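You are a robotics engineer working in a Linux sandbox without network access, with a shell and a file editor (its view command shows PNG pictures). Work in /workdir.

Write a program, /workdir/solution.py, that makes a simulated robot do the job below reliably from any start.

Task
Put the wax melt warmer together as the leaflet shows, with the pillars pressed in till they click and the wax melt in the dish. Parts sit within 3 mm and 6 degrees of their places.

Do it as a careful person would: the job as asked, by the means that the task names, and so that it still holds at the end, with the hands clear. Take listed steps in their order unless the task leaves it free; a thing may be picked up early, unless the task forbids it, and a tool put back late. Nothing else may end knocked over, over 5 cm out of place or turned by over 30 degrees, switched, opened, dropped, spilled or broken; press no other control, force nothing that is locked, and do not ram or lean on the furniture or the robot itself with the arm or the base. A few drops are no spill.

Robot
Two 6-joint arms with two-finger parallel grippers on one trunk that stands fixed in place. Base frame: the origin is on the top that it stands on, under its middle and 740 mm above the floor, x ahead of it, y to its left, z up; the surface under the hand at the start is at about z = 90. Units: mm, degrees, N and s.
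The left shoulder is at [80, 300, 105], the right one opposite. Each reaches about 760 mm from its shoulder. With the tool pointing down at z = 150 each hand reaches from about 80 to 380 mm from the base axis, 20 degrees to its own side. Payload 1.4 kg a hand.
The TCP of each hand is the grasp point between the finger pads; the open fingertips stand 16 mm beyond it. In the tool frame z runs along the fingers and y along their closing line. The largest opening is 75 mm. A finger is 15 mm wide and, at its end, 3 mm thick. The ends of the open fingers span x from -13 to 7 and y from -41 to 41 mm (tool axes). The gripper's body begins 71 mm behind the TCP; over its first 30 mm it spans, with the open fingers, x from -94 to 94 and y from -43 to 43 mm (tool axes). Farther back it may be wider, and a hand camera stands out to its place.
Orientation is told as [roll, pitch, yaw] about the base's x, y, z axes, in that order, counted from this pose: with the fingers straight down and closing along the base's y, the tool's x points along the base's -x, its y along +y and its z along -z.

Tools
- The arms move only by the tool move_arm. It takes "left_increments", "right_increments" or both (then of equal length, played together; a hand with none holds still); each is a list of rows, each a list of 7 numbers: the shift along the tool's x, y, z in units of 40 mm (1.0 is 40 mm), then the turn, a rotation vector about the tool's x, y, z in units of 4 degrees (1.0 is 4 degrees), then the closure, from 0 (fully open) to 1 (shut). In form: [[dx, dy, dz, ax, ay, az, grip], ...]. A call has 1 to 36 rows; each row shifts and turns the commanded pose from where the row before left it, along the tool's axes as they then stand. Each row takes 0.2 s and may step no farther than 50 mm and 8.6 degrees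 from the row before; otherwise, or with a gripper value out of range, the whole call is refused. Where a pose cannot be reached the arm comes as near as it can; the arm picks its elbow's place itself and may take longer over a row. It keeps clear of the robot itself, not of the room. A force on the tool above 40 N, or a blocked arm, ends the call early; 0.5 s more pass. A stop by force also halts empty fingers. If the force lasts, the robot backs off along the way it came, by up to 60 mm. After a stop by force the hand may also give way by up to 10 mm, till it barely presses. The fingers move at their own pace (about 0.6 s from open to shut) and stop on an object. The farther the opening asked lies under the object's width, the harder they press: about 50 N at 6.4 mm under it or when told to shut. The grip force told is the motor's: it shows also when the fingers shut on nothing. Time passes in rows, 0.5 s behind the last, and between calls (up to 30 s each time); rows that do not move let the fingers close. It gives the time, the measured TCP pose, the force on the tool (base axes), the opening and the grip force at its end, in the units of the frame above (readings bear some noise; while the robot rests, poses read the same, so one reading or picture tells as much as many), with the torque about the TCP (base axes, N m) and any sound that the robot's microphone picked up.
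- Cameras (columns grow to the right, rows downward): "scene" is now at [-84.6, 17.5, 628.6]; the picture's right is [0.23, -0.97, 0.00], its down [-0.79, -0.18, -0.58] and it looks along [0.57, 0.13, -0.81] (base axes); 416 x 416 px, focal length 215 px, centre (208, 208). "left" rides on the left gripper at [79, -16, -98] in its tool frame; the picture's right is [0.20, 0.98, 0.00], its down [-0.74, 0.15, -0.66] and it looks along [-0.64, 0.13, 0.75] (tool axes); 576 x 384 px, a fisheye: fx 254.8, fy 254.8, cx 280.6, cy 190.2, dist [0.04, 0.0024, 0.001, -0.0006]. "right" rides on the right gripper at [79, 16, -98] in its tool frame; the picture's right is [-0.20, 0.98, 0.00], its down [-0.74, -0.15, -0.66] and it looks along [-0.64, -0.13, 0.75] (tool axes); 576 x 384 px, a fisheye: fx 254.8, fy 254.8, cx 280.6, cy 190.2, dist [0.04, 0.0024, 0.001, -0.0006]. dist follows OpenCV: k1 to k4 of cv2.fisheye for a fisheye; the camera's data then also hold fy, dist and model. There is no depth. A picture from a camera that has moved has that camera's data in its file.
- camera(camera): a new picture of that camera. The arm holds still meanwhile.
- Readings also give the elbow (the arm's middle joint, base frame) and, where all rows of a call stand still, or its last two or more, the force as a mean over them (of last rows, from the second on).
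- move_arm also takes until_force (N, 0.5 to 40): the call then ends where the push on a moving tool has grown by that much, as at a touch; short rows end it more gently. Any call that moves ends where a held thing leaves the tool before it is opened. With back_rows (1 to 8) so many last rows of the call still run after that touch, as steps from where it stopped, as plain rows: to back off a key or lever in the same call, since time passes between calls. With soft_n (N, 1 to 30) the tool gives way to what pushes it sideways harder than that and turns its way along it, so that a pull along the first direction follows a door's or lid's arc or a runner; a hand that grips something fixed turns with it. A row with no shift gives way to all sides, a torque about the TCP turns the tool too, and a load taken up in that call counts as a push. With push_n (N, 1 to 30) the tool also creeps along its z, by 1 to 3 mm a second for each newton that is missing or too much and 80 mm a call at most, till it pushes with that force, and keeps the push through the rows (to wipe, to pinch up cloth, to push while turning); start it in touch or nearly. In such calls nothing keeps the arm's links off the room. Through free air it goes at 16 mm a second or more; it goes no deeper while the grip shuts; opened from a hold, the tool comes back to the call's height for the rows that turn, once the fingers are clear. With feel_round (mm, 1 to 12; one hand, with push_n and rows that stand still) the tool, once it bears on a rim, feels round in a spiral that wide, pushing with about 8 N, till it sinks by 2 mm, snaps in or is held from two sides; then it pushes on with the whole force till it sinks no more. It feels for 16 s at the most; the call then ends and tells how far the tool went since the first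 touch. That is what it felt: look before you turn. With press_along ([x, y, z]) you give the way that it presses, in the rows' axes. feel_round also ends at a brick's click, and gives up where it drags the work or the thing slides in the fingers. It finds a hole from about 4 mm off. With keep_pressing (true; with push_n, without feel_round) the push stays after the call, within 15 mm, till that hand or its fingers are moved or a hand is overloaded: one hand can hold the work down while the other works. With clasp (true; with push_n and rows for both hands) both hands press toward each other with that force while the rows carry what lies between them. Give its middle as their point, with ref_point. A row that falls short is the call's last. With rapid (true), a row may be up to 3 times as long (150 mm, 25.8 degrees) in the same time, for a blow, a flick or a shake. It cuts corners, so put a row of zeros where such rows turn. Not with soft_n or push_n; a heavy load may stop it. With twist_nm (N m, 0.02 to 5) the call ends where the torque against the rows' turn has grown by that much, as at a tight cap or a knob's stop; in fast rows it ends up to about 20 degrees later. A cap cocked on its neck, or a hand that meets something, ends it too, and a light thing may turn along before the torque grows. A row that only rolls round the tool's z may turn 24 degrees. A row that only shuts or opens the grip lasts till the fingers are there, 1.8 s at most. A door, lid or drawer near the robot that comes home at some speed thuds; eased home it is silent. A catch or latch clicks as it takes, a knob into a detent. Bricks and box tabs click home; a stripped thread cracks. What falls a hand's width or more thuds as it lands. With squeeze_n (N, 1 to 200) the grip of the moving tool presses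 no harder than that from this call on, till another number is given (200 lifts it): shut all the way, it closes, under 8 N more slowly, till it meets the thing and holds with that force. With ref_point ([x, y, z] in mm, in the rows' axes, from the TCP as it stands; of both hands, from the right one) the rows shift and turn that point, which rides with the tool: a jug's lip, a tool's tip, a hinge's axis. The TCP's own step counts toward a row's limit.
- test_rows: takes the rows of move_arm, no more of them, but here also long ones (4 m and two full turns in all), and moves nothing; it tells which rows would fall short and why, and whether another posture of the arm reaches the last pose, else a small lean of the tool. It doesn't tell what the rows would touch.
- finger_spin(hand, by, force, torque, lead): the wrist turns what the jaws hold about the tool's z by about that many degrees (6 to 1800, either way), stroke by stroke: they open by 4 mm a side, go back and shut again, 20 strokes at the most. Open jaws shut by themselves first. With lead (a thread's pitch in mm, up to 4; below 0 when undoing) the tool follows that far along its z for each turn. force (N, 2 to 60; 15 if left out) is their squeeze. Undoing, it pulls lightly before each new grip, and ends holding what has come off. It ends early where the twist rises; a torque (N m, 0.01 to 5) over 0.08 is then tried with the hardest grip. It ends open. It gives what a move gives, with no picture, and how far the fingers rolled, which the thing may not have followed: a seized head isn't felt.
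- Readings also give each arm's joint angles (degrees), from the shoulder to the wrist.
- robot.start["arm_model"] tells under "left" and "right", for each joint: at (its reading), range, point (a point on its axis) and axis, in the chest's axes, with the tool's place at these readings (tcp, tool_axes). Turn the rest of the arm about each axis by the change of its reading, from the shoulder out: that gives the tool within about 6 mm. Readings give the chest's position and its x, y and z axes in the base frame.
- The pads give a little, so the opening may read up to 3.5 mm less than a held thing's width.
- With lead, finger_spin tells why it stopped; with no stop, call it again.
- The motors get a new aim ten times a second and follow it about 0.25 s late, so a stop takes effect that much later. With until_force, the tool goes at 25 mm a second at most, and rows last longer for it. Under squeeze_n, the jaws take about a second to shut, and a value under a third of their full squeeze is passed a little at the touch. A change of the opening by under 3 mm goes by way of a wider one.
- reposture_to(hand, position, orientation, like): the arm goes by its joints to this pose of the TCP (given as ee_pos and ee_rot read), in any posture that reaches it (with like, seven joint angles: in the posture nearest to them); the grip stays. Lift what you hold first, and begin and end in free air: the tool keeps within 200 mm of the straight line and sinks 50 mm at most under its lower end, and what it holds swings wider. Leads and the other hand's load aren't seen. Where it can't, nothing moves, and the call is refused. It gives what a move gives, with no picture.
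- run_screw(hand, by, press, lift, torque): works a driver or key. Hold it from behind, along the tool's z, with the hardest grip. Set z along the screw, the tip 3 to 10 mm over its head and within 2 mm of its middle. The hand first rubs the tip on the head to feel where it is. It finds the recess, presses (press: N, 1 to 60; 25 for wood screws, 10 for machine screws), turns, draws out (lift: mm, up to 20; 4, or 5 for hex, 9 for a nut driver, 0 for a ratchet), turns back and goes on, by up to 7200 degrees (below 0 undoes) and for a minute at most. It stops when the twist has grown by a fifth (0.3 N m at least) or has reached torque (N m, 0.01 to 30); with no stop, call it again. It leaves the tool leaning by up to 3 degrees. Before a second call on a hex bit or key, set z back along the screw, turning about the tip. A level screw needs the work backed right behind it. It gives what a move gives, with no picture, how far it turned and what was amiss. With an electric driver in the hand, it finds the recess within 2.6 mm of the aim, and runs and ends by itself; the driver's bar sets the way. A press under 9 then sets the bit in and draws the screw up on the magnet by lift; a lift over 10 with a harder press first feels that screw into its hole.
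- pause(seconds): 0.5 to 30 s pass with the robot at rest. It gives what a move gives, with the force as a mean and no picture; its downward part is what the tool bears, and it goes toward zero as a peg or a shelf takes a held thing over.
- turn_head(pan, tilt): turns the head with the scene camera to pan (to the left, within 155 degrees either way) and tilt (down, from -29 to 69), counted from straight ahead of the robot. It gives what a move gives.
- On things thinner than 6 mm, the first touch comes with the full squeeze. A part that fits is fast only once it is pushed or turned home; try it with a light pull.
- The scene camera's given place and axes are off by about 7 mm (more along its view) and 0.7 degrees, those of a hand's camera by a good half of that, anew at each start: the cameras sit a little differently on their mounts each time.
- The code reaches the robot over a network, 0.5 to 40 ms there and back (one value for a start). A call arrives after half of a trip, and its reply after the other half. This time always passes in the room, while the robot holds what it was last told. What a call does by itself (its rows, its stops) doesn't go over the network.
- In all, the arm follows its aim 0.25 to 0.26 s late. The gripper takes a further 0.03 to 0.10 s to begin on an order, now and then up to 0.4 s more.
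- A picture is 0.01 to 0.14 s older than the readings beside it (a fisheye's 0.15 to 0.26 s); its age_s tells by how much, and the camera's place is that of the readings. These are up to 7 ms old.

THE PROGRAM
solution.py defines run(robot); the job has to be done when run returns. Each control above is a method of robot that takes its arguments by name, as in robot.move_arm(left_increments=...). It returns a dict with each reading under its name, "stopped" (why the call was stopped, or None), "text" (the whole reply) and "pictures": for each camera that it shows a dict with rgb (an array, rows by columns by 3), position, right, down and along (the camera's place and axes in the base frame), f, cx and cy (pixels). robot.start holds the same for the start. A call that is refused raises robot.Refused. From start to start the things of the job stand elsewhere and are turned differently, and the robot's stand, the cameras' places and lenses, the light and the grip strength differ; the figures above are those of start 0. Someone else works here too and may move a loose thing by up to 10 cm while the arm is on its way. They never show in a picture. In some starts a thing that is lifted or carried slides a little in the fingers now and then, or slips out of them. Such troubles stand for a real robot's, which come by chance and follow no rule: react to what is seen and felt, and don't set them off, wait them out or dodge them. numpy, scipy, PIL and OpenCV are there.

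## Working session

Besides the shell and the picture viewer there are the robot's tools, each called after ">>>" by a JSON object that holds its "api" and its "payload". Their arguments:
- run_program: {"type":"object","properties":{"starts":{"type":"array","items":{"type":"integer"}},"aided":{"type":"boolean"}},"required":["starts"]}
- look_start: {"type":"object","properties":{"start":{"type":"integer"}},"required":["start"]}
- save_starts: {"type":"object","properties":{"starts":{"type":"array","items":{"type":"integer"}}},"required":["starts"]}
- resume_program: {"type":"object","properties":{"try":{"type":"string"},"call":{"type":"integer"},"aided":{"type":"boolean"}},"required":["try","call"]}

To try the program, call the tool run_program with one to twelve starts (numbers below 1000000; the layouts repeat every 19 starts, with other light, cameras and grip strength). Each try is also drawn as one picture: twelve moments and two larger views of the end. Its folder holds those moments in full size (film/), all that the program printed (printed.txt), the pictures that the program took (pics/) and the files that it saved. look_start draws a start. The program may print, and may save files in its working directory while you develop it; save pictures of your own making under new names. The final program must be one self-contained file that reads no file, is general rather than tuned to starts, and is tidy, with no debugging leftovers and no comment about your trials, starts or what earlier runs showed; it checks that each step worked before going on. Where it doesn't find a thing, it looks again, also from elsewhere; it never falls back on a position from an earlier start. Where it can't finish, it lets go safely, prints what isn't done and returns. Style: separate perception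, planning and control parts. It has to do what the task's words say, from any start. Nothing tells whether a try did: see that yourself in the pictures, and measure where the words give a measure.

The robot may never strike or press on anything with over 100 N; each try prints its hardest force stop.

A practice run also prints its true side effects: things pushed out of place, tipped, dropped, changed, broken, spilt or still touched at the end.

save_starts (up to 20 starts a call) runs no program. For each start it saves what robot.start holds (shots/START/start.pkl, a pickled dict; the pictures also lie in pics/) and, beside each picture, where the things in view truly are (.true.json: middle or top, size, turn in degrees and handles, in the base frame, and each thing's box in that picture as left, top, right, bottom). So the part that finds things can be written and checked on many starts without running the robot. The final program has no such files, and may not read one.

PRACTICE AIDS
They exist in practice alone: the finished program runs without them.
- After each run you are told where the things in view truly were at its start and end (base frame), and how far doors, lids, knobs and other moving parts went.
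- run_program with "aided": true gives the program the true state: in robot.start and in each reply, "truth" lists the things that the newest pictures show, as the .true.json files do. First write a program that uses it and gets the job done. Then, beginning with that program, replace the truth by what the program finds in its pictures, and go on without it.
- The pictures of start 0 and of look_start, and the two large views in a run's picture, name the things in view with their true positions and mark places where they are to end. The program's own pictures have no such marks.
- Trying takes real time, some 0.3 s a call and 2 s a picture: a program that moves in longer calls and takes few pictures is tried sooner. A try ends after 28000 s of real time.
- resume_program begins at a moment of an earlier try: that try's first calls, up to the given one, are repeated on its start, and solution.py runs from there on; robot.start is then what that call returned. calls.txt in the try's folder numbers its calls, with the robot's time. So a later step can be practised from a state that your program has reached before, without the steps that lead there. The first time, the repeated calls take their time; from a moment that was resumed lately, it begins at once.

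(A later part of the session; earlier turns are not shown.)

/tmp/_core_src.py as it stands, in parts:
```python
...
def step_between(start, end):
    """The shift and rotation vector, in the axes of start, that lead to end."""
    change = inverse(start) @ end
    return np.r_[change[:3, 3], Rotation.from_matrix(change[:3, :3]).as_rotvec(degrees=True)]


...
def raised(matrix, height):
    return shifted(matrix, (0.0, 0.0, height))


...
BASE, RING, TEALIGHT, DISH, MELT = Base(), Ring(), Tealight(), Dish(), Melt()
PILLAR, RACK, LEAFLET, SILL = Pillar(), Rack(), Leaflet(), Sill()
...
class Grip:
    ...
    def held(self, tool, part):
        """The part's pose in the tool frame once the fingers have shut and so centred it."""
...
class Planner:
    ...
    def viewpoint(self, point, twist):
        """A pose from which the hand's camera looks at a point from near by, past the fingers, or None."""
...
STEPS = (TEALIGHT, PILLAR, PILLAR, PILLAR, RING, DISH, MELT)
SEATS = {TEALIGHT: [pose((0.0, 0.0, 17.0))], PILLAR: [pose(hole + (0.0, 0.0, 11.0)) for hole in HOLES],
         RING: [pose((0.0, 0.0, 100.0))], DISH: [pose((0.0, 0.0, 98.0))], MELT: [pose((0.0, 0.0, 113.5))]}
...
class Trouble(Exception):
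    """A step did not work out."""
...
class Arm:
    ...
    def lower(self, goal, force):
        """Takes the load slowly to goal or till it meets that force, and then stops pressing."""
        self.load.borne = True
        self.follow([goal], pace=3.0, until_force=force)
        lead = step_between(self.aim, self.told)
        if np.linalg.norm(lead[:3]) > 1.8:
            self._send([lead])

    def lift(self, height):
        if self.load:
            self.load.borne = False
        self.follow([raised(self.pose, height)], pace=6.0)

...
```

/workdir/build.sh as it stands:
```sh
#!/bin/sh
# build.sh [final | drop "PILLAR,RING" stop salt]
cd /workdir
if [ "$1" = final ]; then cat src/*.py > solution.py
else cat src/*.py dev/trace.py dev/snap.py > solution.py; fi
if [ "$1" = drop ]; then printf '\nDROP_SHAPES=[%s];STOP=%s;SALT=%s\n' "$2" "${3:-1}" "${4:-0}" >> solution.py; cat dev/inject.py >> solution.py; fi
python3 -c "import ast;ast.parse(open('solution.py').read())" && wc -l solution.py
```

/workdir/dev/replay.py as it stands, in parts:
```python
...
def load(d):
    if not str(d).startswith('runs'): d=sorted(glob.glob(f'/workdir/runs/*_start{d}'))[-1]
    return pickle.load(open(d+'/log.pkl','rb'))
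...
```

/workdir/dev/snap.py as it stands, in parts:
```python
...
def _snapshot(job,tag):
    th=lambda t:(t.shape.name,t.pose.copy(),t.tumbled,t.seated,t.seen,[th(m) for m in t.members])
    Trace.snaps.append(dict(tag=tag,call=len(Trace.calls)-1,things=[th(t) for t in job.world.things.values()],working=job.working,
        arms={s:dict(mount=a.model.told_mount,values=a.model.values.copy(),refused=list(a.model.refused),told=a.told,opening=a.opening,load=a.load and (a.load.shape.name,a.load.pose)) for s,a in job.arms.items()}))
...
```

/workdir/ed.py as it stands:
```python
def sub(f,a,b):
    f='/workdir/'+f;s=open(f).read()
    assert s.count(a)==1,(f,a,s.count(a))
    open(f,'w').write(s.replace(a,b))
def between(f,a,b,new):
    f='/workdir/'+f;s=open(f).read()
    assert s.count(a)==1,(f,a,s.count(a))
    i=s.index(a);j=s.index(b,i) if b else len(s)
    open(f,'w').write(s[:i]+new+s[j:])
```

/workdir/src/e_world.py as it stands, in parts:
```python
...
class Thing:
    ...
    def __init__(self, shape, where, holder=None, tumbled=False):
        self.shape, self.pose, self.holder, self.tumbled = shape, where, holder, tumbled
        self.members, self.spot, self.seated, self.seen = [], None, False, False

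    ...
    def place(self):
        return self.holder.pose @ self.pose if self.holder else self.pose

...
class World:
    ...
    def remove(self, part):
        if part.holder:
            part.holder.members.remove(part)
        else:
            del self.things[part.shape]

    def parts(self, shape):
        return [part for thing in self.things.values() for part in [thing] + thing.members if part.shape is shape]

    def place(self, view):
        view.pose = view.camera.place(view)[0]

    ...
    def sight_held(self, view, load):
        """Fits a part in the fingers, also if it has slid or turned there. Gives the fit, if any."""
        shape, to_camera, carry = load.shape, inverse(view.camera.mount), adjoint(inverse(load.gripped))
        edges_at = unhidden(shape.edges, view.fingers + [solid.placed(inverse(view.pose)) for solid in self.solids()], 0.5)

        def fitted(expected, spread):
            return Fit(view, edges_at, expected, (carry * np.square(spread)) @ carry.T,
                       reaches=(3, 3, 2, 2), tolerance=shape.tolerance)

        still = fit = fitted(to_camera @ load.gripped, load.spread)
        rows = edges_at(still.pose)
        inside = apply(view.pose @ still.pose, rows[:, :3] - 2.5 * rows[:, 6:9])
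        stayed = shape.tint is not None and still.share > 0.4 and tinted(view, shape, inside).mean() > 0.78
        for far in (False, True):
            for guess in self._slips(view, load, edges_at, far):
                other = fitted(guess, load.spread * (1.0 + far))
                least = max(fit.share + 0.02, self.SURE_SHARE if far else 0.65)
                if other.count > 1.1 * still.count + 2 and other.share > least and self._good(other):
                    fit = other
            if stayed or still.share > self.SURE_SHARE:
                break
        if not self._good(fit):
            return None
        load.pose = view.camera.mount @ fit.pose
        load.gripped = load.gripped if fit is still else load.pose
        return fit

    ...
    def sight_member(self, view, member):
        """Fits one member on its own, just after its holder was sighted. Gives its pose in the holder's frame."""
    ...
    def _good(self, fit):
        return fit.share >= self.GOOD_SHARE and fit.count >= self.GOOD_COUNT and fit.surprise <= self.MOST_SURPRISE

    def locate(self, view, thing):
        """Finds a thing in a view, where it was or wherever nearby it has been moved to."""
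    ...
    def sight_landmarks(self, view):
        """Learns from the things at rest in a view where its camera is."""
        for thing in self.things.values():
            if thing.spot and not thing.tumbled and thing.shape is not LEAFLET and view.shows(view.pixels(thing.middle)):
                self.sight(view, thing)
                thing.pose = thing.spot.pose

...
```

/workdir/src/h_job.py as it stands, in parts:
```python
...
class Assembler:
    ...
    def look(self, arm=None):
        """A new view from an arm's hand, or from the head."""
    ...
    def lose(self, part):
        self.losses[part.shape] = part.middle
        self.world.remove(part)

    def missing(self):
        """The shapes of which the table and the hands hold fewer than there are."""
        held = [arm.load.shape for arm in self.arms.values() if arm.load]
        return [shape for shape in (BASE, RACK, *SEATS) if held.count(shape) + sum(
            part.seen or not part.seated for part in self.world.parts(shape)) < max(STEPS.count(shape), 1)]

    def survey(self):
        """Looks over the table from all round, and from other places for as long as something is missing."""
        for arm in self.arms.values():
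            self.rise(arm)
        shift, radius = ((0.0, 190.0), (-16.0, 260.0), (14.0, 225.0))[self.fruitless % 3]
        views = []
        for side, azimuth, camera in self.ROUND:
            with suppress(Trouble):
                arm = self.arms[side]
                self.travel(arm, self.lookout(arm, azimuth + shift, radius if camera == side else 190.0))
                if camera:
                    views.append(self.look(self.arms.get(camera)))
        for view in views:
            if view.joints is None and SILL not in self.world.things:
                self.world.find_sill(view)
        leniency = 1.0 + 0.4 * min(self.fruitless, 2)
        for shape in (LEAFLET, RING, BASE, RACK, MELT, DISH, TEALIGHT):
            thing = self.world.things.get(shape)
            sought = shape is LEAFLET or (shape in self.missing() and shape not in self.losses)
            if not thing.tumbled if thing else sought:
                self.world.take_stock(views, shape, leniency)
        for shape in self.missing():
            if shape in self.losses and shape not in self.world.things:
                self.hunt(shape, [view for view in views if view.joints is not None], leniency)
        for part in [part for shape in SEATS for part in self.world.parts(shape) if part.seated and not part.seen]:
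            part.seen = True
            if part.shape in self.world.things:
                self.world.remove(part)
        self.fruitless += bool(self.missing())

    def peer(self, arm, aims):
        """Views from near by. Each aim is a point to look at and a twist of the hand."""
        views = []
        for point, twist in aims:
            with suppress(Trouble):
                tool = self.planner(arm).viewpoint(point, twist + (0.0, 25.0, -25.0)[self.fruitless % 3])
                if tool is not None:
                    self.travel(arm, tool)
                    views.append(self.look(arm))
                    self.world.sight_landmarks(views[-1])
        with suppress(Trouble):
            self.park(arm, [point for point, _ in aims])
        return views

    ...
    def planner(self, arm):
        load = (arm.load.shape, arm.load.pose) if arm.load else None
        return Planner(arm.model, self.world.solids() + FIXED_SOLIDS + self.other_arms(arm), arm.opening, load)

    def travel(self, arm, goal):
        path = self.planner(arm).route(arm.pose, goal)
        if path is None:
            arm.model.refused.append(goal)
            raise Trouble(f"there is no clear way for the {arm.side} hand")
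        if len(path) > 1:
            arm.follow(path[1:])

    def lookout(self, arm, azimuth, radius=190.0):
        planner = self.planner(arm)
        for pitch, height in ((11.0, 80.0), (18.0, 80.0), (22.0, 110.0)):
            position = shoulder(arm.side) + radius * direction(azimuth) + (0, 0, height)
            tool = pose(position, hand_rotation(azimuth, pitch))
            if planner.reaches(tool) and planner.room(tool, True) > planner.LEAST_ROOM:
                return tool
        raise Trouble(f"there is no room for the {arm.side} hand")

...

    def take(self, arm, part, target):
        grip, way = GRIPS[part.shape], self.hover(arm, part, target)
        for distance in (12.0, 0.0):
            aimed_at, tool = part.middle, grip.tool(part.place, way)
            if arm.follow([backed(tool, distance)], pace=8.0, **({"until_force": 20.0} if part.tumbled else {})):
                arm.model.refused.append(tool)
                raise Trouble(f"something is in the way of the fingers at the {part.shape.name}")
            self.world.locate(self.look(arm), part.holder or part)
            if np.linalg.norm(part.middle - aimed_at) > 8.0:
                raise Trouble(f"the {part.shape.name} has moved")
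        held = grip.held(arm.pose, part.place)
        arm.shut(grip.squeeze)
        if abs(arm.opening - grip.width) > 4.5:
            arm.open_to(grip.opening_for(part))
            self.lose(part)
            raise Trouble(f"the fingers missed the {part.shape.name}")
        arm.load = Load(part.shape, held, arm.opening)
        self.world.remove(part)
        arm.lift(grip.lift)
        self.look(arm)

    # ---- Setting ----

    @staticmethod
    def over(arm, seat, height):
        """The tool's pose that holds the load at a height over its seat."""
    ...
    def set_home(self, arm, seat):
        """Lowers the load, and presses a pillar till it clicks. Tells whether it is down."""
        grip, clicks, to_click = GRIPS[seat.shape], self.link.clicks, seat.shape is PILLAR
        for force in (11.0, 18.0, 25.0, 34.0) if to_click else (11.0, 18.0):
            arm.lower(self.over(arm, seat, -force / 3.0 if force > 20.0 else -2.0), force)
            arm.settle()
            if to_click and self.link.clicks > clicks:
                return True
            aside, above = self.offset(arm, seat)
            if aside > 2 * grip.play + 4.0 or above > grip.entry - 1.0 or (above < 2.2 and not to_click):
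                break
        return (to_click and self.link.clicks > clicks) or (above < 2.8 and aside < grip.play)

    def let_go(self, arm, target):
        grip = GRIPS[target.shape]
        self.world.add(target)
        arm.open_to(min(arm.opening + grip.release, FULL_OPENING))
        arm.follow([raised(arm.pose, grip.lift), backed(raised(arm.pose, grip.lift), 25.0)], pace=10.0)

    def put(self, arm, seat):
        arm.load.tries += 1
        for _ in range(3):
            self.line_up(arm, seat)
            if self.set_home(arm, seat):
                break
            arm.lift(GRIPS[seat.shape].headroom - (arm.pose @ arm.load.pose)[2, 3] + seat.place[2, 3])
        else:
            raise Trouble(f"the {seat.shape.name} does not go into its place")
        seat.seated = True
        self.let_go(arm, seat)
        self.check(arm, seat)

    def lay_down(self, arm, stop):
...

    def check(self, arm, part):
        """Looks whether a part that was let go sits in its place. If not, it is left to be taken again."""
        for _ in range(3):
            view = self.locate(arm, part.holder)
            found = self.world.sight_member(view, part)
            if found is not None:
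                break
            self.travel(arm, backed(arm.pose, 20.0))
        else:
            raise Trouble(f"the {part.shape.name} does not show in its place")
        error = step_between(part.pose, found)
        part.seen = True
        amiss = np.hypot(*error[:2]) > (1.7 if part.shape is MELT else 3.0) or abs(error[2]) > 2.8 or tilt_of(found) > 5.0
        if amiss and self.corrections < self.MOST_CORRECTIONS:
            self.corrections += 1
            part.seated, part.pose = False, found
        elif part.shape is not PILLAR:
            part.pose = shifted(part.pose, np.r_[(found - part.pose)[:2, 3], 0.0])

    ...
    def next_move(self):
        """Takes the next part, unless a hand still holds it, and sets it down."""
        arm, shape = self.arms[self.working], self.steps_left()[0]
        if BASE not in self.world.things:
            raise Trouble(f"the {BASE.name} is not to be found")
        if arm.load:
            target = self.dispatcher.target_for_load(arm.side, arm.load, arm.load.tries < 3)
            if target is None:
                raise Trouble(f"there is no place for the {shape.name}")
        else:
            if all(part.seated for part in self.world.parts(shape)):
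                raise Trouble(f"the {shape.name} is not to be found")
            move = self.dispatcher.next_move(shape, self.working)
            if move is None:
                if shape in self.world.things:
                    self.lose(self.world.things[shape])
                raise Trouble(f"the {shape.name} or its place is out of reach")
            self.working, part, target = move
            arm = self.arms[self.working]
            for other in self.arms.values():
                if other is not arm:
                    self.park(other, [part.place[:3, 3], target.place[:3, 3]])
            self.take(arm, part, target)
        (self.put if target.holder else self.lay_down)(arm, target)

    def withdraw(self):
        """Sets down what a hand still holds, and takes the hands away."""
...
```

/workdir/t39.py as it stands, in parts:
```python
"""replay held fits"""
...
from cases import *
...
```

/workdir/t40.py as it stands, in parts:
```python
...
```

```bash
cd /workdir; export OMP_NUM_THREADS=1; cat > /tmp/e.py <<'E'
exec(open('/workdir/ed.py').read())
sub('src/e_world.py',"""                least = max(fit.share + 0.02, self.SURE_SHARE if far else 0.65)
                if other.count > 1.1 * still.count + 2 and other.share > least and self._good(other):
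                    fit = other
""","""                clear = other.count > 1.1 * still.count + 2 and other.share > (self.SURE_SHARE if far else 0.62)
                if clear and merit(other) > merit(fit) and self._good(other):
                    fit = other
""")
sub('src/e_world.py',"""        still = fit = fitted(to_camera""","""        def merit(fit):
            return fit.share - 0.012 * np.linalg.norm((fit.pose - still.pose)[:3] @ np.r_[shape.middle, 1.0])

        still = fit = fitted(to_camera""")
E
python3 /tmp/e.py; python3 t39.py 0 & python3 t39.py 1; wait; python3 t40.py | grep -v "BAD.*False" | cut -c1-170
```

```text
182 40.81542634963989
182 46.20114088058472
tealight 37 bad 4 oldbad 4 shaded 0 slid 1 share [0.64 0.89] toward [-0.  0.  0.] 0.0
brass pillar 133 bad 4 oldbad 18 shaded 0 slid 45 share [0.73 0.85] toward [-0.  0. -0.] 0.0
dish ring 43 bad 0 oldbad 0 shaded 0 slid 3 share [0.7  0.82] toward [ 0. -0. -0.] 0.0
melt dish 45 bad 1 oldbad 1 shaded 0 slid 5 share [0.72 0.82] toward [-0.  0.  0.] 0.0
wax melt 106 bad 58 oldbad 61 shaded 0 slid 4 share [0.2  0.51] toward [-0.47  0.03  0.46] 0.0
023_start232 75 brass pillar  ok  sh 0.74 n 57 sur 2.0 [ 0.29  0.14  1. -> True 0.95 slid  [-1.7  0.1 -2.9 -0.2 -1.3 -0. ]
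023_start233 445 wax melt  ok  sh 0.75 n 36 sur 2.3 [-0.32  0.15 -1.01 - -> True 0.85 slid  [-0.6  0.1  1.6  0.   4.4 -0. ]
023_start235 94 brass pillar  ok  sh 0.74 n 55 sur 1.6 [-0.52  0.31  0. -> True 0.95 slid  [ 3.8 -0.8 -2.7 -1.1 -5.   0. ]
023_start235 159 brass pillar SLIP ok  sh 0.68 n 52 sur 1.2 [ 6.69  0.15 -> True 1.00 slid  [ -0.6   0.4 -11.5  -1.2  -2.    0. ]
023_start238 441 melt dish SLIP ok  sh 0.86 n 19 sur 0.6 [-0.23 -0.1  -2 -> True 0.82 slid  [-0.4 -0.9 -2.1  1.8 -8.4 -0. ]
023_start238 444 melt dish SLIP ok  sh 0.59 n 42 sur 3.7 [-1.92  0.37 -2 -> True 0.83 slid  [ -8.   -4.1   3.4 -10.3  20.1   0.3]
024_start244 105 brass pillar SLIP ok  sh 0.60 n 50 sur 2.1 [ 3.81  0.2  -> True 0.97 slid  [ -0.5   1.1 -14.4  -0.8  -0.3   0. ]
024_start245 239 wax melt SLIP ok  sh 0.55 n 21 sur 0.9 [ 0.39 -0.11 -2. -> False 0.22   [0. 0. 0. 0. 0. 0.]
024_start246 104 brass pillar SLIP ok  sh 0.70 n 53 sur 2.5 [ 0.99  0.53 -> True 0.99 slid  [ -9.1   1.1 -13.    1.    4.9  -0. ]
025_start251 72 brass pillar  BAD sh 0.54 n 45 sur 3.8 [-0.21  0.11  1. -> True 0.94 slid  [ 14.1  -6.8 -24.7  -4.1  -7.   -0.1]
025_start251 75 brass pillar  BAD sh 0.54 n 43 sur 3.0 [-0.21  0.11  1. -> True 0.86 slid  [-35.    8.2 -15.    6.2  27.2   0.2]
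025_start251 78 brass pillar SLIP ok  sh 0.58 n 45 sur 2.5 [  3.99  -0. -> True 0.85 slid  [  5.6  -0.5 -16.5  -0.4  -3.6  -0. ]
025_start251 81 brass pillar  BAD sh 0.58 n 19 sur 1.9 [  3.99  -0.13   -> True 0.81 slid  [ 18.9  -3.7 -10.5  -2.6 -13.7  -0.1]
025_start251 90 brass pillar SLIP ok  sh 0.74 n 57 sur 1.2 [  3.64  -0. -> True 0.86 slid  [ 3.   0.2 -5.   0.1 -0.9 -0.2]
025_start251 101 brass pillar  BAD sh 0.48 n 15 sur 0.3 [  3.64  -0.46   -> True 0.85 slid  [ 38.5  -8.6   5.   -6.1 -26.   -0. ]
025_start251 105 brass pillar  BAD sh 0.42 n 16 sur 1.5 [  3.64  -0.46   -> True 0.81 slid  [ 29.4  -4.4  -0.5  -3.5 -19.6  -0.1]
025_start251 108 brass pillar  BAD sh 0.46 n 17 sur 1.2 [  3.64  -0.46   -> True 0.90 slid  [ 29.3  -4.4  -0.4  -3.4 -19.3  -0.1]
025_start251 113 brass pillar  BAD sh 0.39 n 13 sur 0.9 [  3.64  -0.46   -> True 0.86 slid  [ 50.9 -13.5   9.7  -9.5 -35.   -0.5]
025_start251 117 brass pillar  BAD sh 0.32 n 13 sur 0.9 [  3.64  -0.46   -> True 0.83 slid  [ 51.7 -12.7   9.3  -9.  -35.2  -0.3]
025_start251 120 brass pillar  BAD sh 0.41 n 12 sur 1.4 [  3.64  -0.46   -> True 0.91 slid  [ 50.8 -13.8   9.2  -9.6 -34.7  -0.5]
025_start251 123 brass pillar  BAD sh 0.43 n 12 sur 2.5 [  3.64  -0.46   -> True 0.91 slid  [ 51.3 -13.7   9.6  -9.5 -35.   -0.4]
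025_start251 127 brass pillar  BAD sh 0.58 n 14 sur 0.7 [  3.64  -0.46   -> True 0.88 slid  [ 51.4 -13.7   9.6  -9.5 -35.1  -0.4]
025_start251 131 brass pillar  BAD sh 0.37 n 11 sur 0.7 [  3.64  -0.46   -> True 0.91 slid  [ 51.  -14.1   9.4  -9.8 -34.8  -0.5]
025_start251 135 brass pillar  BAD sh 0.55 n 12 sur 0.7 [  3.64  -0.46   -> True 0.88 slid  [ 51.2 -13.9   9.5  -9.6 -34.9  -0.5]
025_start251 139 brass pillar  BAD sh 0.59 n 13 sur 0.7 [  3.64  -0.46   -> True 0.94 slid  [ 50.8 -13.6   9.3  -9.5 -34.7  -0.4]
025_start254 70 brass pillar  ok  sh 0.61 n 49 sur 1.7 [-0.31  0.15  0. -> True 0.73 slid  [-1.8 -0.  -3.  -0.3 -1.5 -0. ]
025_start256 192 brass pillar SLIP ok  sh 0.79 n 48 sur 1.9 [ 2.28 -0.33 -> True 0.82 slid  [ 0.1  0.1 -5.1  0.8  2.  -0.4]
```

```bash
cd /workdir; export OMP_NUM_THREADS=1; cat > /tmp/e.py <<'E'
exec(open('/workdir/ed.py').read())
sub('src/e_world.py',"self.members, self.spot, self.seated, self.seen = [], None, False, False","self.members, self.spot, self.seated = [], None, False")
sub('src/h_job.py',"""        return [shape for shape in (BASE, RACK, *SEATS) if held.count(shape) + sum(
            part.seen or not part.seated for part in self.world.parts(shape)) < max(STEPS.count(shape), 1)]
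""","""        return [shape for shape in (BASE, RACK, *SEATS)
                if held.count(shape) + len(self.world.parts(shape)) < max(STEPS.count(shape), 1)]
""")
sub('src/h_job.py',"""        for part in [part for shape in SEATS for part in self.world.parts(shape) if part.seated and not part.seen]:
            part.seen = True
            if part.shape in self.world.things:
                self.world.remove(part)
""","")
sub('src/h_job.py',"""                tool = self.planner(arm).viewpoint(point, twist + (0.0, 25.0, -25.0)[self.fruitless % 3])
                if tool is not None:
                    self.travel(arm, tool)
                    views.append(self.look(arm))
                    self.world.sight_landmarks(views[-1])
""","""                self.face(arm, point, twist + (0.0, 25.0, -25.0)[self.fruitless % 3])
                views.append(self.look(arm))
                self.world.sight_landmarks(views[-1])
""")
sub('src/h_job.py',"""    def lookout(self, arm""","""    def face(self, arm, point, twist):
        tool = self.planner(arm).viewpoint(point, twist)
        if tool is None:
            raise Trouble(f"the {arm.side} hand finds no place to look from")
        self.travel(arm, tool)

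    def lookout(self, arm""")
sub('src/h_job.py',"""    def take(self, arm, part, target):
        grip, way""","""    def take(self, arm, part, target):
        \"\"\"Grips and lifts a part. If the fingers slide up on it, they let it go again to take a new hold.\"\"\"
        grip, way""")
sub('src/h_job.py',"""        arm.lift(grip.lift)
        self.look(arm)
""","""        arm.lift(grip.lift)
        self.look(arm)
        risen = (arm.pose @ arm.load.pose - part.place)[2, 3]
        if risen < 0.4 * grip.lift and not part.tumbled:
            arm.lower(raised(arm.pose, -max(risen, 0.0) - 1.0), 11.0)
            self.let_go(arm, part)
""")
sub('src/h_job.py',"""            self.take(arm, part, target)
        (self.put if target.holder else self.lay_down)(arm, target)
""","""            self.take(arm, part, target)
        if arm.load:
            (self.put if target.holder else self.lay_down)(arm, target)
""")
sub('src/h_job.py',"(above < 2.8 and aside < grip.play)","(-5.0 < above < 2.8 and aside < grip.play)")
sub('src/h_job.py',"""        self.let_go(arm, seat)
        self.check(arm, seat)
""","""        with suppress(Trouble):
            self.let_go(arm, seat)
        self.check(arm, seat)
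""")
between('src/h_job.py',"    def check(self, arm, part):","        amiss = ",'''    def inspect(self, arm, part):
        """The pose on the base of a part that was let go, seen from where the hand is or else from round about."""
        views = []
        for twist in (None, 0.0, -45.0, 45.0):
            with suppress(Trouble):
                if twist is not None:
                    self.face(arm, part.middle, twist)
                views.append(self.locate(arm, part.holder))
                found = self.world.sight_member(views[-1], part)
                if found is not None:
                    return found
        if len(views) > 1:
            self.lose(part)
        raise Trouble(f"the {part.shape.name} does not show in its place")

    def check(self, arm, part):
        """Looks whether a part sits right in its place. If not, it is left to be taken again."""
        found = self.inspect(arm, part)
        error = step_between(part.pose, found)
''')
sub('dev/snap.py',"t.seated,t.seen,","t.seated,True,")
E
python3 /tmp/e.py; grep -n "seen" src/*.py dev/trace.py dev/inject.py | grep -v "^src/e_world" | cut -c1-160; ./build.sh; sed -n '/def check/,/def steps_left/p' src/h_job.py
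```

```text
src/d_calibration.py:120:            seen = inverse(view.camera.mount)
src/d_calibration.py:121:            slopes[:, self.columns[view.camera]][:, ArmModel.MOUNT] = -adjoint(inverse(seen))
src/d_calibration.py:122:            return seen, slopes, self.FINGER_NOISE
src/d_calibration.py:124:        seen = inverse(camera) @ spot.pose
src/d_calibration.py:125:        carry = adjoint(inverse(seen))
src/d_calibration.py:129:        return seen, slopes, carry @ scatter @ carry.T
src/d_calibration.py:132:        """Where a spot should be seen in the camera's frame, and the covariance of that."""
src/d_calibration.py:133:        seen, slopes, scatter = self._predict(view, spot)
src/d_calibration.py:136:        return seen, slopes @ self.covariance @ slopes.T + scatter
src/d_calibration.py:152:            seen, slopes, scatter = self._predict(view, spot)
src/d_calibration.py:153:            error = step_between(fitted, seen) - step
src/f_planning.py:28:    release: how far the fingers open to let it go; play: how far beside its seat it may be seen when it
src/g_control.py:27:    """A part in the fingers. Its poses are told in the tool frame: as it was gripped, and as last seen."""
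src/h_job.py:303:        """The pose on the base of a part that was let go, seen from where the hand is or else from round about."""
dev/trace.py:54:_wrap(World,'sight',lambda s,r,view,thing,guess=None: Trace.seen.append((view.number,thing.shape.name,inverse(view.pose)@thing.pose,None,None,vi
dev/trace.py:81:    Trace.out=open('dev.txt','w');Trace.calls=[];Trace.fits=[];Trace.held=[];Trace.seen=[];t0=time.process_time()
dev/trace.py:89:    pickle.dump(dict(S=S,mount={s:a.model.told_mount for s,a in Trace.job.arms.items()},values={s:a.model.values for s,a in Trace.job.arms.items
2519 solution.py
    def check(self, arm, part):
        """Looks whether a part sits right in its place. If not, it is left to be taken again."""
        found = self.inspect(arm, part)
        error = step_between(part.pose, found)
        amiss = np.hypot(*error[:2]) > (1.7 if part.shape is MELT else 3.0) or abs(error[2]) > 2.8 or tilt_of(found) > 5.0
        if amiss and self.corrections < self.MOST_CORRECTIONS:
            self.corrections += 1
            part.seated, part.pose = False, found
        elif part.shape is not PILLAR:
            part.pose = shifted(part.pose, np.r_[(found - part.pose)[:2, 3], 0.0])

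    # ---- The whole job ----

    def steps_left(self):
```

>>> {"api": "run_program", "payload": {"starts": [251,246,260,262,263,264,265,266,267,268,269,270]}}

```text
start 251: the program ran to its end; ended at 312 s after 245 calls; force stops 0; side effects: none; picture: runs/026_start251/film.png
truly, at the start (base frame, mm): slate base middle [239.0, 226.0, 11.0], turned -123.0 degrees; tealight middle [246.0, 367.0, 8.0], turned -132.0 degrees; dish ring middle [150.0, 38.0, 5.0], turned 54.0 degrees; melt dish middle [395.0, 47.0, 16.0], turned 35.0 degrees; wax melt middle [467.0, 151.0, 10.0], turned -97.0 degrees; brass pillar middle [471.0, 282.0, 60.0], turned -159.0 degrees; brass pillar middle [429.0, 266.0, 60.0], turned -159.0 degrees; brass pillar middle [387.0, 250.0, 60.0], turned -159.0 degrees; pillar rack middle [429.0, 266.0, 11.0], turned -159.0 degrees; warmer leaflet middle [701.0, 136.0, 133.0], turned -136.0 degrees; second window handle middle [555.0, -263.0, 487.0], turned to 0.0 degrees (shut 0.0, open 90.0)
truly, at the end (base frame, mm): slate base middle [238.0, 226.0, 11.0], turned -123.0 degrees; tealight middle [238.0, 226.0, 25.0], turned -178.0 degrees; dish ring middle [238.0, 226.0, 105.0], turned 118.0 degrees; melt dish middle [238.0, 226.0, 114.0], turned 49.0 degrees; wax melt middle [238.0, 227.0, 123.0], turned -102.0 degrees; brass pillar middle [200.0, 207.0, 60.0], turned -149.0 degrees; brass pillar middle [240.0, 269.0, 60.0], turned -130.0 degrees; brass pillar middle [274.0, 203.0, 60.0], turned 168.0 degrees; pillar rack middle [429.0, 266.0, 11.0], turned -159.0 degrees; second window handle middle [555.0, -263.0, 487.0], turned to 0.0 degrees (shut 0.0, open 90.0)
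truly, parts that move: second window handle turns from 0 (shut) to 90 (open) degrees: 0 at the start, 0 to 0 on the way, 0 at the end
The warmer is put together.

start 246: the program ran to its end; ended at 332 s after 269 calls; force stops 0; side effects: none; picture: runs/026_start246/film.png
truly, at the start (base frame, mm): slate base middle [380.0, 177.0, 11.0], turned -125.0 degrees; tealight middle [216.0, 420.0, 8.0], turned 179.0 degrees; dish ring middle [183.0, 182.0, 5.0], turned -133.0 degrees; melt dish middle [234.0, 13.0, 16.0], turned 28.0 degrees; wax melt middle [257.0, 349.0, 10.0], turned -45.0 degrees; brass pillar middle [501.0, 344.0, 60.0], turned -144.0 degrees; brass pillar middle [465.0, 317.0, 60.0], turned -144.0 degrees; second window handle middle [555.0, -193.0, 487.0], turned to 0.0 degrees (shut 0.0, open 90.0); pillar rack middle [501.0, 344.0, 11.0], turned -144.0 degrees
truly, at the end (base frame, mm): slate base middle [380.0, 177.0, 11.0], turned -125.0 degrees; tealight middle [381.0, 178.0, 25.0], turned 120.0 degrees; dish ring middle [381.0, 178.0, 105.0], turned -125.0 degrees; melt dish middle [381.0, 177.0, 114.0], turned 68.0 degrees; wax melt middle [381.0, 178.0, 123.0], turned -95.0 degrees; brass pillar middle [341.0, 159.0, 60.0], turned -179.0 degrees; brass pillar middle [384.0, 220.0, 60.0], turned -179.0 degrees; brass pillar middle [416.0, 152.0, 60.0], turned 168.0 degrees; pillar rack middle [501.0, 343.0, 11.0], turned -144.0 degrees; second window handle middle [555.0, -193.0, 487.0], turned to 0.0 degrees (shut 0.0, open 90.0)
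truly, parts that move: second window handle turns from 0 (shut) to 90 (open) degrees: 0 at the start, 0 to 0 on the way, 0 at the end
The warmer is put together.

start 260: the program ran to its end; ended at 323 s after 250 calls; force stops 0; side effects: none; picture: runs/026_start260/film.png
truly, at the start (base frame, mm): slate base middle [271.0, 321.0, 11.0], turned -147.0 degrees; tealight middle [284.0, 81.0, 8.0], turned -176.0 degrees; dish ring middle [116.0, 86.0, 5.0], turned -145.0 degrees; melt dish middle [338.0, 6.0, 16.0], turned -63.0 degrees; wax melt middle [402.0, 372.0, 10.0], turned 66.0 degrees; brass pillar middle [475.0, 346.0, 60.0], turned -119.0 degrees; brass pillar middle [454.0, 306.0, 60.0], turned -119.0 degrees; brass pillar middle [432.0, 267.0, 60.0], turned -119.0 degrees; pillar rack middle [454.0, 306.0, 11.0], turned -119.0 degrees; warmer leaflet middle [640.0, 258.0, 133.0], turned -134.0 degrees; second window handle middle [555.0, -263.0, 487.0], turned to 0.0 degrees (shut 0.0, open 90.0)
truly, at the end (base frame, mm): slate base middle [271.0, 321.0, 11.0], turned -147.0 degrees; tealight middle [271.0, 321.0, 25.0], turned -125.0 degrees; dish ring middle [271.0, 321.0, 105.0], turned -27.0 degrees; melt dish middle [271.0, 322.0, 114.0], turned -10.0 degrees; wax melt middle [270.0, 322.0, 123.0], turned 15.0 degrees; brass pillar middle [228.0, 319.0, 60.0], turned -88.0 degrees; brass pillar middle [294.0, 285.0, 60.0], turned -108.0 degrees; second window handle middle [555.0, -263.0, 487.0], turned to 0.0 degrees (shut 0.0, open 90.0); pillar rack middle [454.0, 306.0, 11.0], turned -119.0 degrees
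truly, parts that move: second window handle turns from 0 (shut) to 90 (open) degrees: 0 at the start, 0 to 0 on the way, 0 at the end
The warmer is put together.

start 262: the program ran to its end; ended at 423 s after 292 calls; force stops 0; side effects: none; picture: runs/026_start262/film.png
truly, at the start (base frame, mm): slate base middle [261.0, -1.0, 11.0], turned 164.0 degrees; tealight middle [369.0, 437.0, 8.0], turned 49.0 degrees; dish ring middle [346.0, 165.0, 5.0], turned -23.0 degrees; melt dish middle [138.0, 196.0, 16.0], turned 81.0 degrees; wax melt middle [453.0, 345.0, 10.0], turned -24.0 degrees; brass pillar middle [521.0, 309.0, 60.0], turned -114.0 degrees; brass pillar middle [503.0, 268.0, 60.0], turned -114.0 degrees; brass pillar middle [484.0, 227.0, 60.0], turned -114.0 degrees; pillar rack middle [503.0, 268.0, 11.0], turned -114.0 degrees; warmer leaflet middle [632.0, 118.0, 133.0], turned -135.0 degrees; second window handle middle [520.0, -228.0, 487.0], turned to 0.0 degrees (shut 0.0, open 90.0)
truly, at the end (base frame, mm): slate base middle [261.0, -1.0, 11.0], turned 164.0 degrees; dish ring middle [262.0, 0.0, 105.0], turned -76.0 degrees; melt dish middle [262.0, 0.0, 114.0], turned -4.0 degrees; wax melt middle [262.0, 0.0, 123.0], turned -87.0 degrees; brass pillar middle [232.0, 30.0, 60.0], turned -174.0 degrees; pillar rack middle [502.0, 268.0, 11.0], turned -114.0 degrees; second window handle middle [520.0, -228.0, 487.0], turned to 0.0 degrees (shut 0.0, open 90.0); warmer leaflet middle [632.0, 118.0, 133.0], turned -135.0 degrees
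truly, parts that move: second window handle turns from 0 (shut) to 90 (open) degrees: 0 at the start, 0 to 0 on the way, 0 at the end
Trouble: the right arm does not get there.
The warmer is put together.

start 263: the program ran to its end; ended at 341 s after 275 calls; force stops 0; side effects: none; picture: runs/026_start263/film.png
truly, at the start (base frame, mm): slate base middle [325.0, 163.0, 11.0], turned 159.0 degrees; tealight middle [600.0, 328.0, 8.0], turned 161.0 degrees; dish ring middle [156.0, 2.0, 5.0], turned 52.0 degrees; melt dish middle [311.0, -28.0, 16.0], turned -137.0 degrees; wax melt middle [443.0, 294.0, 10.0], turned 89.0 degrees; brass pillar middle [562.0, 224.0, 60.0], turned -131.0 degrees; brass pillar middle [532.0, 190.0, 60.0], turned -131.0 degrees; brass pillar middle [503.0, 156.0, 60.0], turned -131.0 degrees; pillar rack middle [532.0, 190.0, 11.0], turned -131.0 degrees; warmer leaflet middle [718.0, 129.0, 133.0], turned -134.0 degrees; second window handle middle [555.0, -263.0, 487.0], turned to 0.0 degrees (shut 0.0, open 90.0)
truly, at the end (base frame, mm): slate base middle [325.0, 163.0, 11.0], turned 159.0 degrees; tealight middle [325.0, 164.0, 25.0], turned 130.0 degrees; dish ring middle [325.0, 164.0, 105.0], turned 38.0 degrees; melt dish middle [325.0, 164.0, 114.0], turned -111.0 degrees; wax melt middle [325.0, 164.0, 123.0], turned 61.0 degrees; brass pillar middle [298.0, 197.0, 60.0], turned -146.0 degrees; brass pillar middle [310.0, 123.0, 60.0], turned -161.0 degrees
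truly, parts that move: second window handle turns from 0 (shut) to 90 (open) degrees: 0 at the start, 0 to 0 on the way, 0 at the end
The warmer is put together.

start 264: the program ran to its end; ended at 507 s after 328 calls; force stops 0; side effects: none; picture: runs/026_start264/film.png
truly, at the start (base frame, mm): slate base middle [169.0, -97.0, 11.0], turned -110.0 degrees; tealight middle [175.0, 115.0, 8.0], turned -33.0 degrees; dish ring middle [421.0, -81.0, 5.0], turned 125.0 degrees; melt dish middle [342.0, -269.0, 16.0], turned 119.0 degrees; wax melt middle [264.0, 174.0, 10.0], turned 145.0 degrees; brass pillar middle [372.0, 224.0, 60.0], turned -87.0 degrees; brass pillar middle [375.0, 179.0, 60.0], turned -87.0 degrees; brass pillar middle [377.0, 134.0, 60.0], turned -87.0 degrees; warmer leaflet middle [551.0, 236.0, 133.0], turned -92.0 degrees; pillar rack middle [375.0, 179.0, 11.0], turned -87.0 degrees
truly, at the end (base frame, mm): slate base middle [169.0, -97.0, 11.0], turned -109.0 degrees; tealight middle [169.0, -97.0, 25.0], turned -50.0 degrees; dish ring middle [170.0, -97.0, 105.0], turned 131.0 degrees; melt dish middle [170.0, -97.0, 114.0], turned 171.0 degrees; wax melt middle [170.0, -97.0, 123.0], turned 141.0 degrees; brass pillar middle [210.0, -111.0, 60.0], turned -159.0 degrees; brass pillar middle [137.0, -125.0, 60.0], turned -162.0 degrees; brass pillar middle [162.0, -55.0, 60.0], turned 79.0 degrees
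Trouble: the brass pillar slipped out of the fingers.
The warmer is put together.

start 265: the program ran to its end; ended at 323 s after 252 calls; force stops 0; side effects: none; picture: runs/026_start265/film.png
truly, at the start (base frame, mm): slate base middle [380.0, 177.0, 11.0], turned -125.0 degrees; tealight middle [216.0, 420.0, 8.0], turned 179.0 degrees; dish ring middle [183.0, 182.0, 5.0], turned -133.0 degrees; melt dish middle [234.0, 13.0, 16.0], turned 28.0 degrees; wax melt middle [257.0, 349.0, 10.0], turned -45.0 degrees; brass pillar middle [538.0, 370.0, 60.0], turned -144.0 degrees; brass pillar middle [501.0, 344.0, 60.0], turned -144.0 degrees; brass pillar middle [465.0, 317.0, 60.0], turned -144.0 degrees; second window handle middle [555.0, -193.0, 487.0], turned to 0.0 degrees (shut 0.0, open 90.0); pillar rack middle [501.0, 344.0, 11.0], turned -144.0 degrees
truly, at the end (base frame, mm): slate base middle [380.0, 177.0, 11.0], turned -125.0 degrees; tealight middle [380.0, 177.0, 25.0], turned 120.0 degrees; dish ring middle [381.0, 178.0, 105.0], turned -125.0 degrees; melt dish middle [381.0, 178.0, 114.0], turned 66.0 degrees; wax melt middle [381.0, 178.0, 123.0], turned -95.0 degrees; brass pillar middle [341.0, 159.0, 60.0], turned -180.0 degrees; brass pillar middle [384.0, 220.0, 60.0], turned -179.0 degrees; brass pillar middle [416.0, 152.0, 60.0], turned 176.0 degrees; pillar rack middle [501.0, 344.0, 11.0], turned -144.0 degrees; second window handle middle [555.0, -193.0, 487.0], turned to 0.0 degrees (shut 0.0, open 90.0)
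truly, parts that move: second window handle turns from 0 (shut) to 90 (open) degrees: 0 at the start, 0 to 0 on the way, 0 at the end
The warmer is put together.

start 266: the program ran to its end; ended at 795 s after 458 calls; force stops 0; side effects: none; picture: runs/026_start266/film.png
truly, at the start (base frame, mm): slate base middle [151.0, 174.0, 11.0], turned -15.0 degrees; tealight middle [440.0, 365.0, 8.0], turned 94.0 degrees; dish ring middle [289.0, 40.0, 5.0], turned -89.0 degrees; melt dish middle [500.0, -48.0, 16.0], turned 100.0 degrees; wax melt middle [337.0, 184.0, 10.0], turned 149.0 degrees; brass pillar middle [501.0, 282.0, 60.0], turned -105.0 degrees; brass pillar middle [489.0, 238.0, 60.0], turned -105.0 degrees; brass pillar middle [478.0, 195.0, 60.0], turned -105.0 degrees; pillar rack middle [489.0, 238.0, 11.0], turned -105.0 degrees; warmer leaflet middle [672.0, 183.0, 133.0], turned -135.0 degrees; second window handle middle [555.0, -263.0, 487.0], turned to 0.0 degrees (shut 0.0, open 90.0)
truly, at the end (base frame, mm): slate base middle [151.0, 172.0, 11.0], turned -14.0 degrees; dish ring middle [151.0, 172.0, 105.0], turned -135.0 degrees; melt dish middle [151.0, 173.0, 114.0], turned 54.0 degrees; wax melt middle [152.0, 171.0, 123.0], turned 146.0 degrees; brass pillar middle [109.0, 161.0, 60.0], turned -130.0 degrees; brass pillar middle [161.0, 214.0, 60.0], turned -74.0 degrees; second window handle middle [555.0, -263.0, 487.0], turned to 0.0 degrees (shut 0.0, open 90.0)
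truly, parts that move: second window handle turns from 0 (shut) to 90 (open) degrees: 0 at the start, 0 to 0 on the way, 0 at the end
Trouble: the brass pillar slipped out of the fingers.
Trouble: the melt dish slipped out of the fingers.
Trouble: the melt dish is not to be found.
The warmer is put together.

start 267: the program ran to its end; ended at 342 s after 262 calls; force stops 0; side effects: none; picture: runs/026_start267/film.png
truly, at the start (base frame, mm): slate base middle [207.0, 450.0, 11.0], turned -92.0 degrees; tealight middle [312.0, 339.0, 8.0], turned -91.0 degrees; dish ring middle [257.0, 147.0, 5.0], turned 153.0 degrees; melt dish middle [158.0, -30.0, 16.0], turned 49.0 degrees; wax melt middle [476.0, 384.0, 10.0], turned 151.0 degrees; brass pillar middle [423.0, 332.0, 60.0], turned -134.0 degrees; brass pillar middle [392.0, 300.0, 60.0], turned -134.0 degrees; brass pillar middle [361.0, 267.0, 60.0], turned -134.0 degrees; pillar rack middle [392.0, 300.0, 11.0], turned -134.0 degrees; warmer leaflet middle [635.0, 183.0, 133.0], turned -149.0 degrees
truly, at the end (base frame, mm): slate base middle [207.0, 450.0, 11.0], turned -93.0 degrees; tealight middle [206.0, 450.0, 25.0], turned 2.0 degrees; dish ring middle [207.0, 450.0, 105.0], turned -93.0 degrees; melt dish middle [207.0, 449.0, 114.0], turned 161.0 degrees; wax melt middle [206.0, 449.0, 123.0], turned -176.0 degrees; brass pillar middle [183.0, 413.0, 60.0], turned -85.0 degrees; brass pillar middle [187.0, 488.0, 60.0], turned -112.0 degrees; pillar rack middle [392.0, 300.0, 11.0], turned -134.0 degrees; warmer leaflet middle [635.0, 183.0, 133.0], turned -149.0 degrees
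truly, parts that move: second window handle turns from 0 (shut) to 90 (open) degrees: 0 at the start, 0 to 0 on the way, 0 at the end
The warmer is put together.

start 268: the program ran to its end; ended at 324 s after 263 calls; force stops 0; side effects: none; picture: runs/026_start268/film.png
truly, at the start (base frame, mm): slate base middle [311.0, 166.0, 11.0], turned -61.0 degrees; tealight middle [337.0, 357.0, 8.0], turned -148.0 degrees; dish ring middle [177.0, 44.0, 5.0], turned 76.0 degrees; melt dish middle [412.0, -20.0, 16.0], turned -37.0 degrees; wax melt middle [252.0, 405.0, 10.0], turned -4.0 degrees; brass pillar middle [480.0, 308.0, 60.0], turned -130.0 degrees; brass pillar middle [451.0, 273.0, 60.0], turned -130.0 degrees; brass pillar middle [423.0, 239.0, 60.0], turned -130.0 degrees; pillar rack middle [451.0, 273.0, 11.0], turned -130.0 degrees
truly, at the end (base frame, mm): slate base middle [311.0, 166.0, 11.0], turned -61.0 degrees; tealight middle [310.0, 167.0, 25.0], turned 172.0 degrees; dish ring middle [311.0, 166.0, 105.0], turned 59.0 degrees; melt dish middle [312.0, 166.0, 114.0], turned -8.0 degrees; wax melt middle [311.0, 166.0, 123.0], turned -62.0 degrees; brass pillar middle [274.0, 188.0, 60.0], turned -158.0 degrees; brass pillar middle [310.0, 123.0, 60.0], turned -161.0 degrees; brass pillar middle [348.0, 187.0, 60.0], turned -142.0 degrees; second window handle middle [555.0, -263.0, 487.0], turned to 0.0 degrees (shut 0.0, open 90.0)
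truly, parts that move: second window handle turns from 0 (shut) to 90 (open) degrees: 0 at the start, 0 to 0 on the way, 0 at the end
The warmer is put together.

start 269: the program ran to its end; ended at 324 s after 248 calls; force stops 0; side effects: none; picture: runs/026_start269/film.png
truly, at the start (base frame, mm): slate base middle [348.0, 259.0, 11.0], turned -125.0 degrees; tealight middle [630.0, 414.0, 8.0], turned -39.0 degrees; dish ring middle [198.0, 110.0, 5.0], turned -105.0 degrees; melt dish middle [318.0, -79.0, 16.0], turned 165.0 degrees; wax melt middle [427.0, -35.0, 10.0], turned -83.0 degrees; brass pillar middle [500.0, 400.0, 60.0], turned -131.0 degrees; brass pillar middle [471.0, 366.0, 60.0], turned -131.0 degrees; brass pillar middle [442.0, 331.0, 60.0], turned -131.0 degrees; pillar rack middle [471.0, 366.0, 11.0], turned -131.0 degrees; second window handle middle [590.0, -228.0, 487.0], turned to 0.0 degrees (shut 0.0, open 90.0)
truly, at the end (base frame, mm): slate base middle [348.0, 259.0, 11.0], turned -125.0 degrees; tealight middle [348.0, 259.0, 25.0], turned -74.0 degrees; dish ring middle [348.0, 259.0, 105.0], turned -5.0 degrees; melt dish middle [348.0, 260.0, 114.0], turned -127.0 degrees; wax melt middle [348.0, 260.0, 123.0], turned -48.0 degrees; brass pillar middle [309.0, 241.0, 60.0], turned -158.0 degrees; brass pillar middle [352.0, 301.0, 60.0], turned -154.0 degrees; pillar rack middle [471.0, 366.0, 11.0], turned -131.0 degrees
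truly, parts that move: second window handle turns from 0 (shut) to 90 (open) degrees: 0 at the start, 0 to 0 on the way, 0 at the end
The warmer is put together.

start 270: the program ran to its end; ended at 473 s after 325 calls; force stops 0; side effects: none; picture: runs/026_start270/film.png
truly, at the start (base frame, mm): slate base middle [239.0, 226.0, 11.0], turned -123.0 degrees; tealight middle [246.0, 367.0, 8.0], turned -132.0 degrees; dish ring middle [150.0, 38.0, 5.0], turned 54.0 degrees; melt dish middle [395.0, 47.0, 16.0], turned 35.0 degrees; wax melt middle [467.0, 151.0, 10.0], turned -97.0 degrees; brass pillar middle [471.0, 282.0, 60.0], turned -159.0 degrees; brass pillar middle [429.0, 266.0, 60.0], turned -159.0 degrees; brass pillar middle [387.0, 250.0, 60.0], turned -159.0 degrees; pillar rack middle [429.0, 266.0, 11.0], turned -159.0 degrees; warmer leaflet middle [701.0, 136.0, 133.0], turned -136.0 degrees
truly, at the end (base frame, mm): slate base middle [238.0, 226.0, 11.0], turned -123.0 degrees; dish ring middle [239.0, 226.0, 105.0], turned 117.0 degrees; melt dish middle [239.0, 226.0, 114.0], turned 50.0 degrees; wax melt middle [239.0, 226.0, 123.0], turned -102.0 degrees; brass pillar middle [200.0, 207.0, 60.0], turned -149.0 degrees; brass pillar middle [240.0, 269.0, 60.0], turned -149.0 degrees; pillar rack middle [429.0, 266.0, 11.0], turned -159.0 degrees; second window handle middle [555.0, -263.0, 487.0], turned to 0.0 degrees (shut 0.0, open 90.0)
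truly, parts that move: second window handle turns from 0 (shut) to 90 (open) degrees: 0 at the start, 0 to 0 on the way, 0 at the end
Trouble: the dish ring slipped out of the fingers.
The warmer is put together.
```

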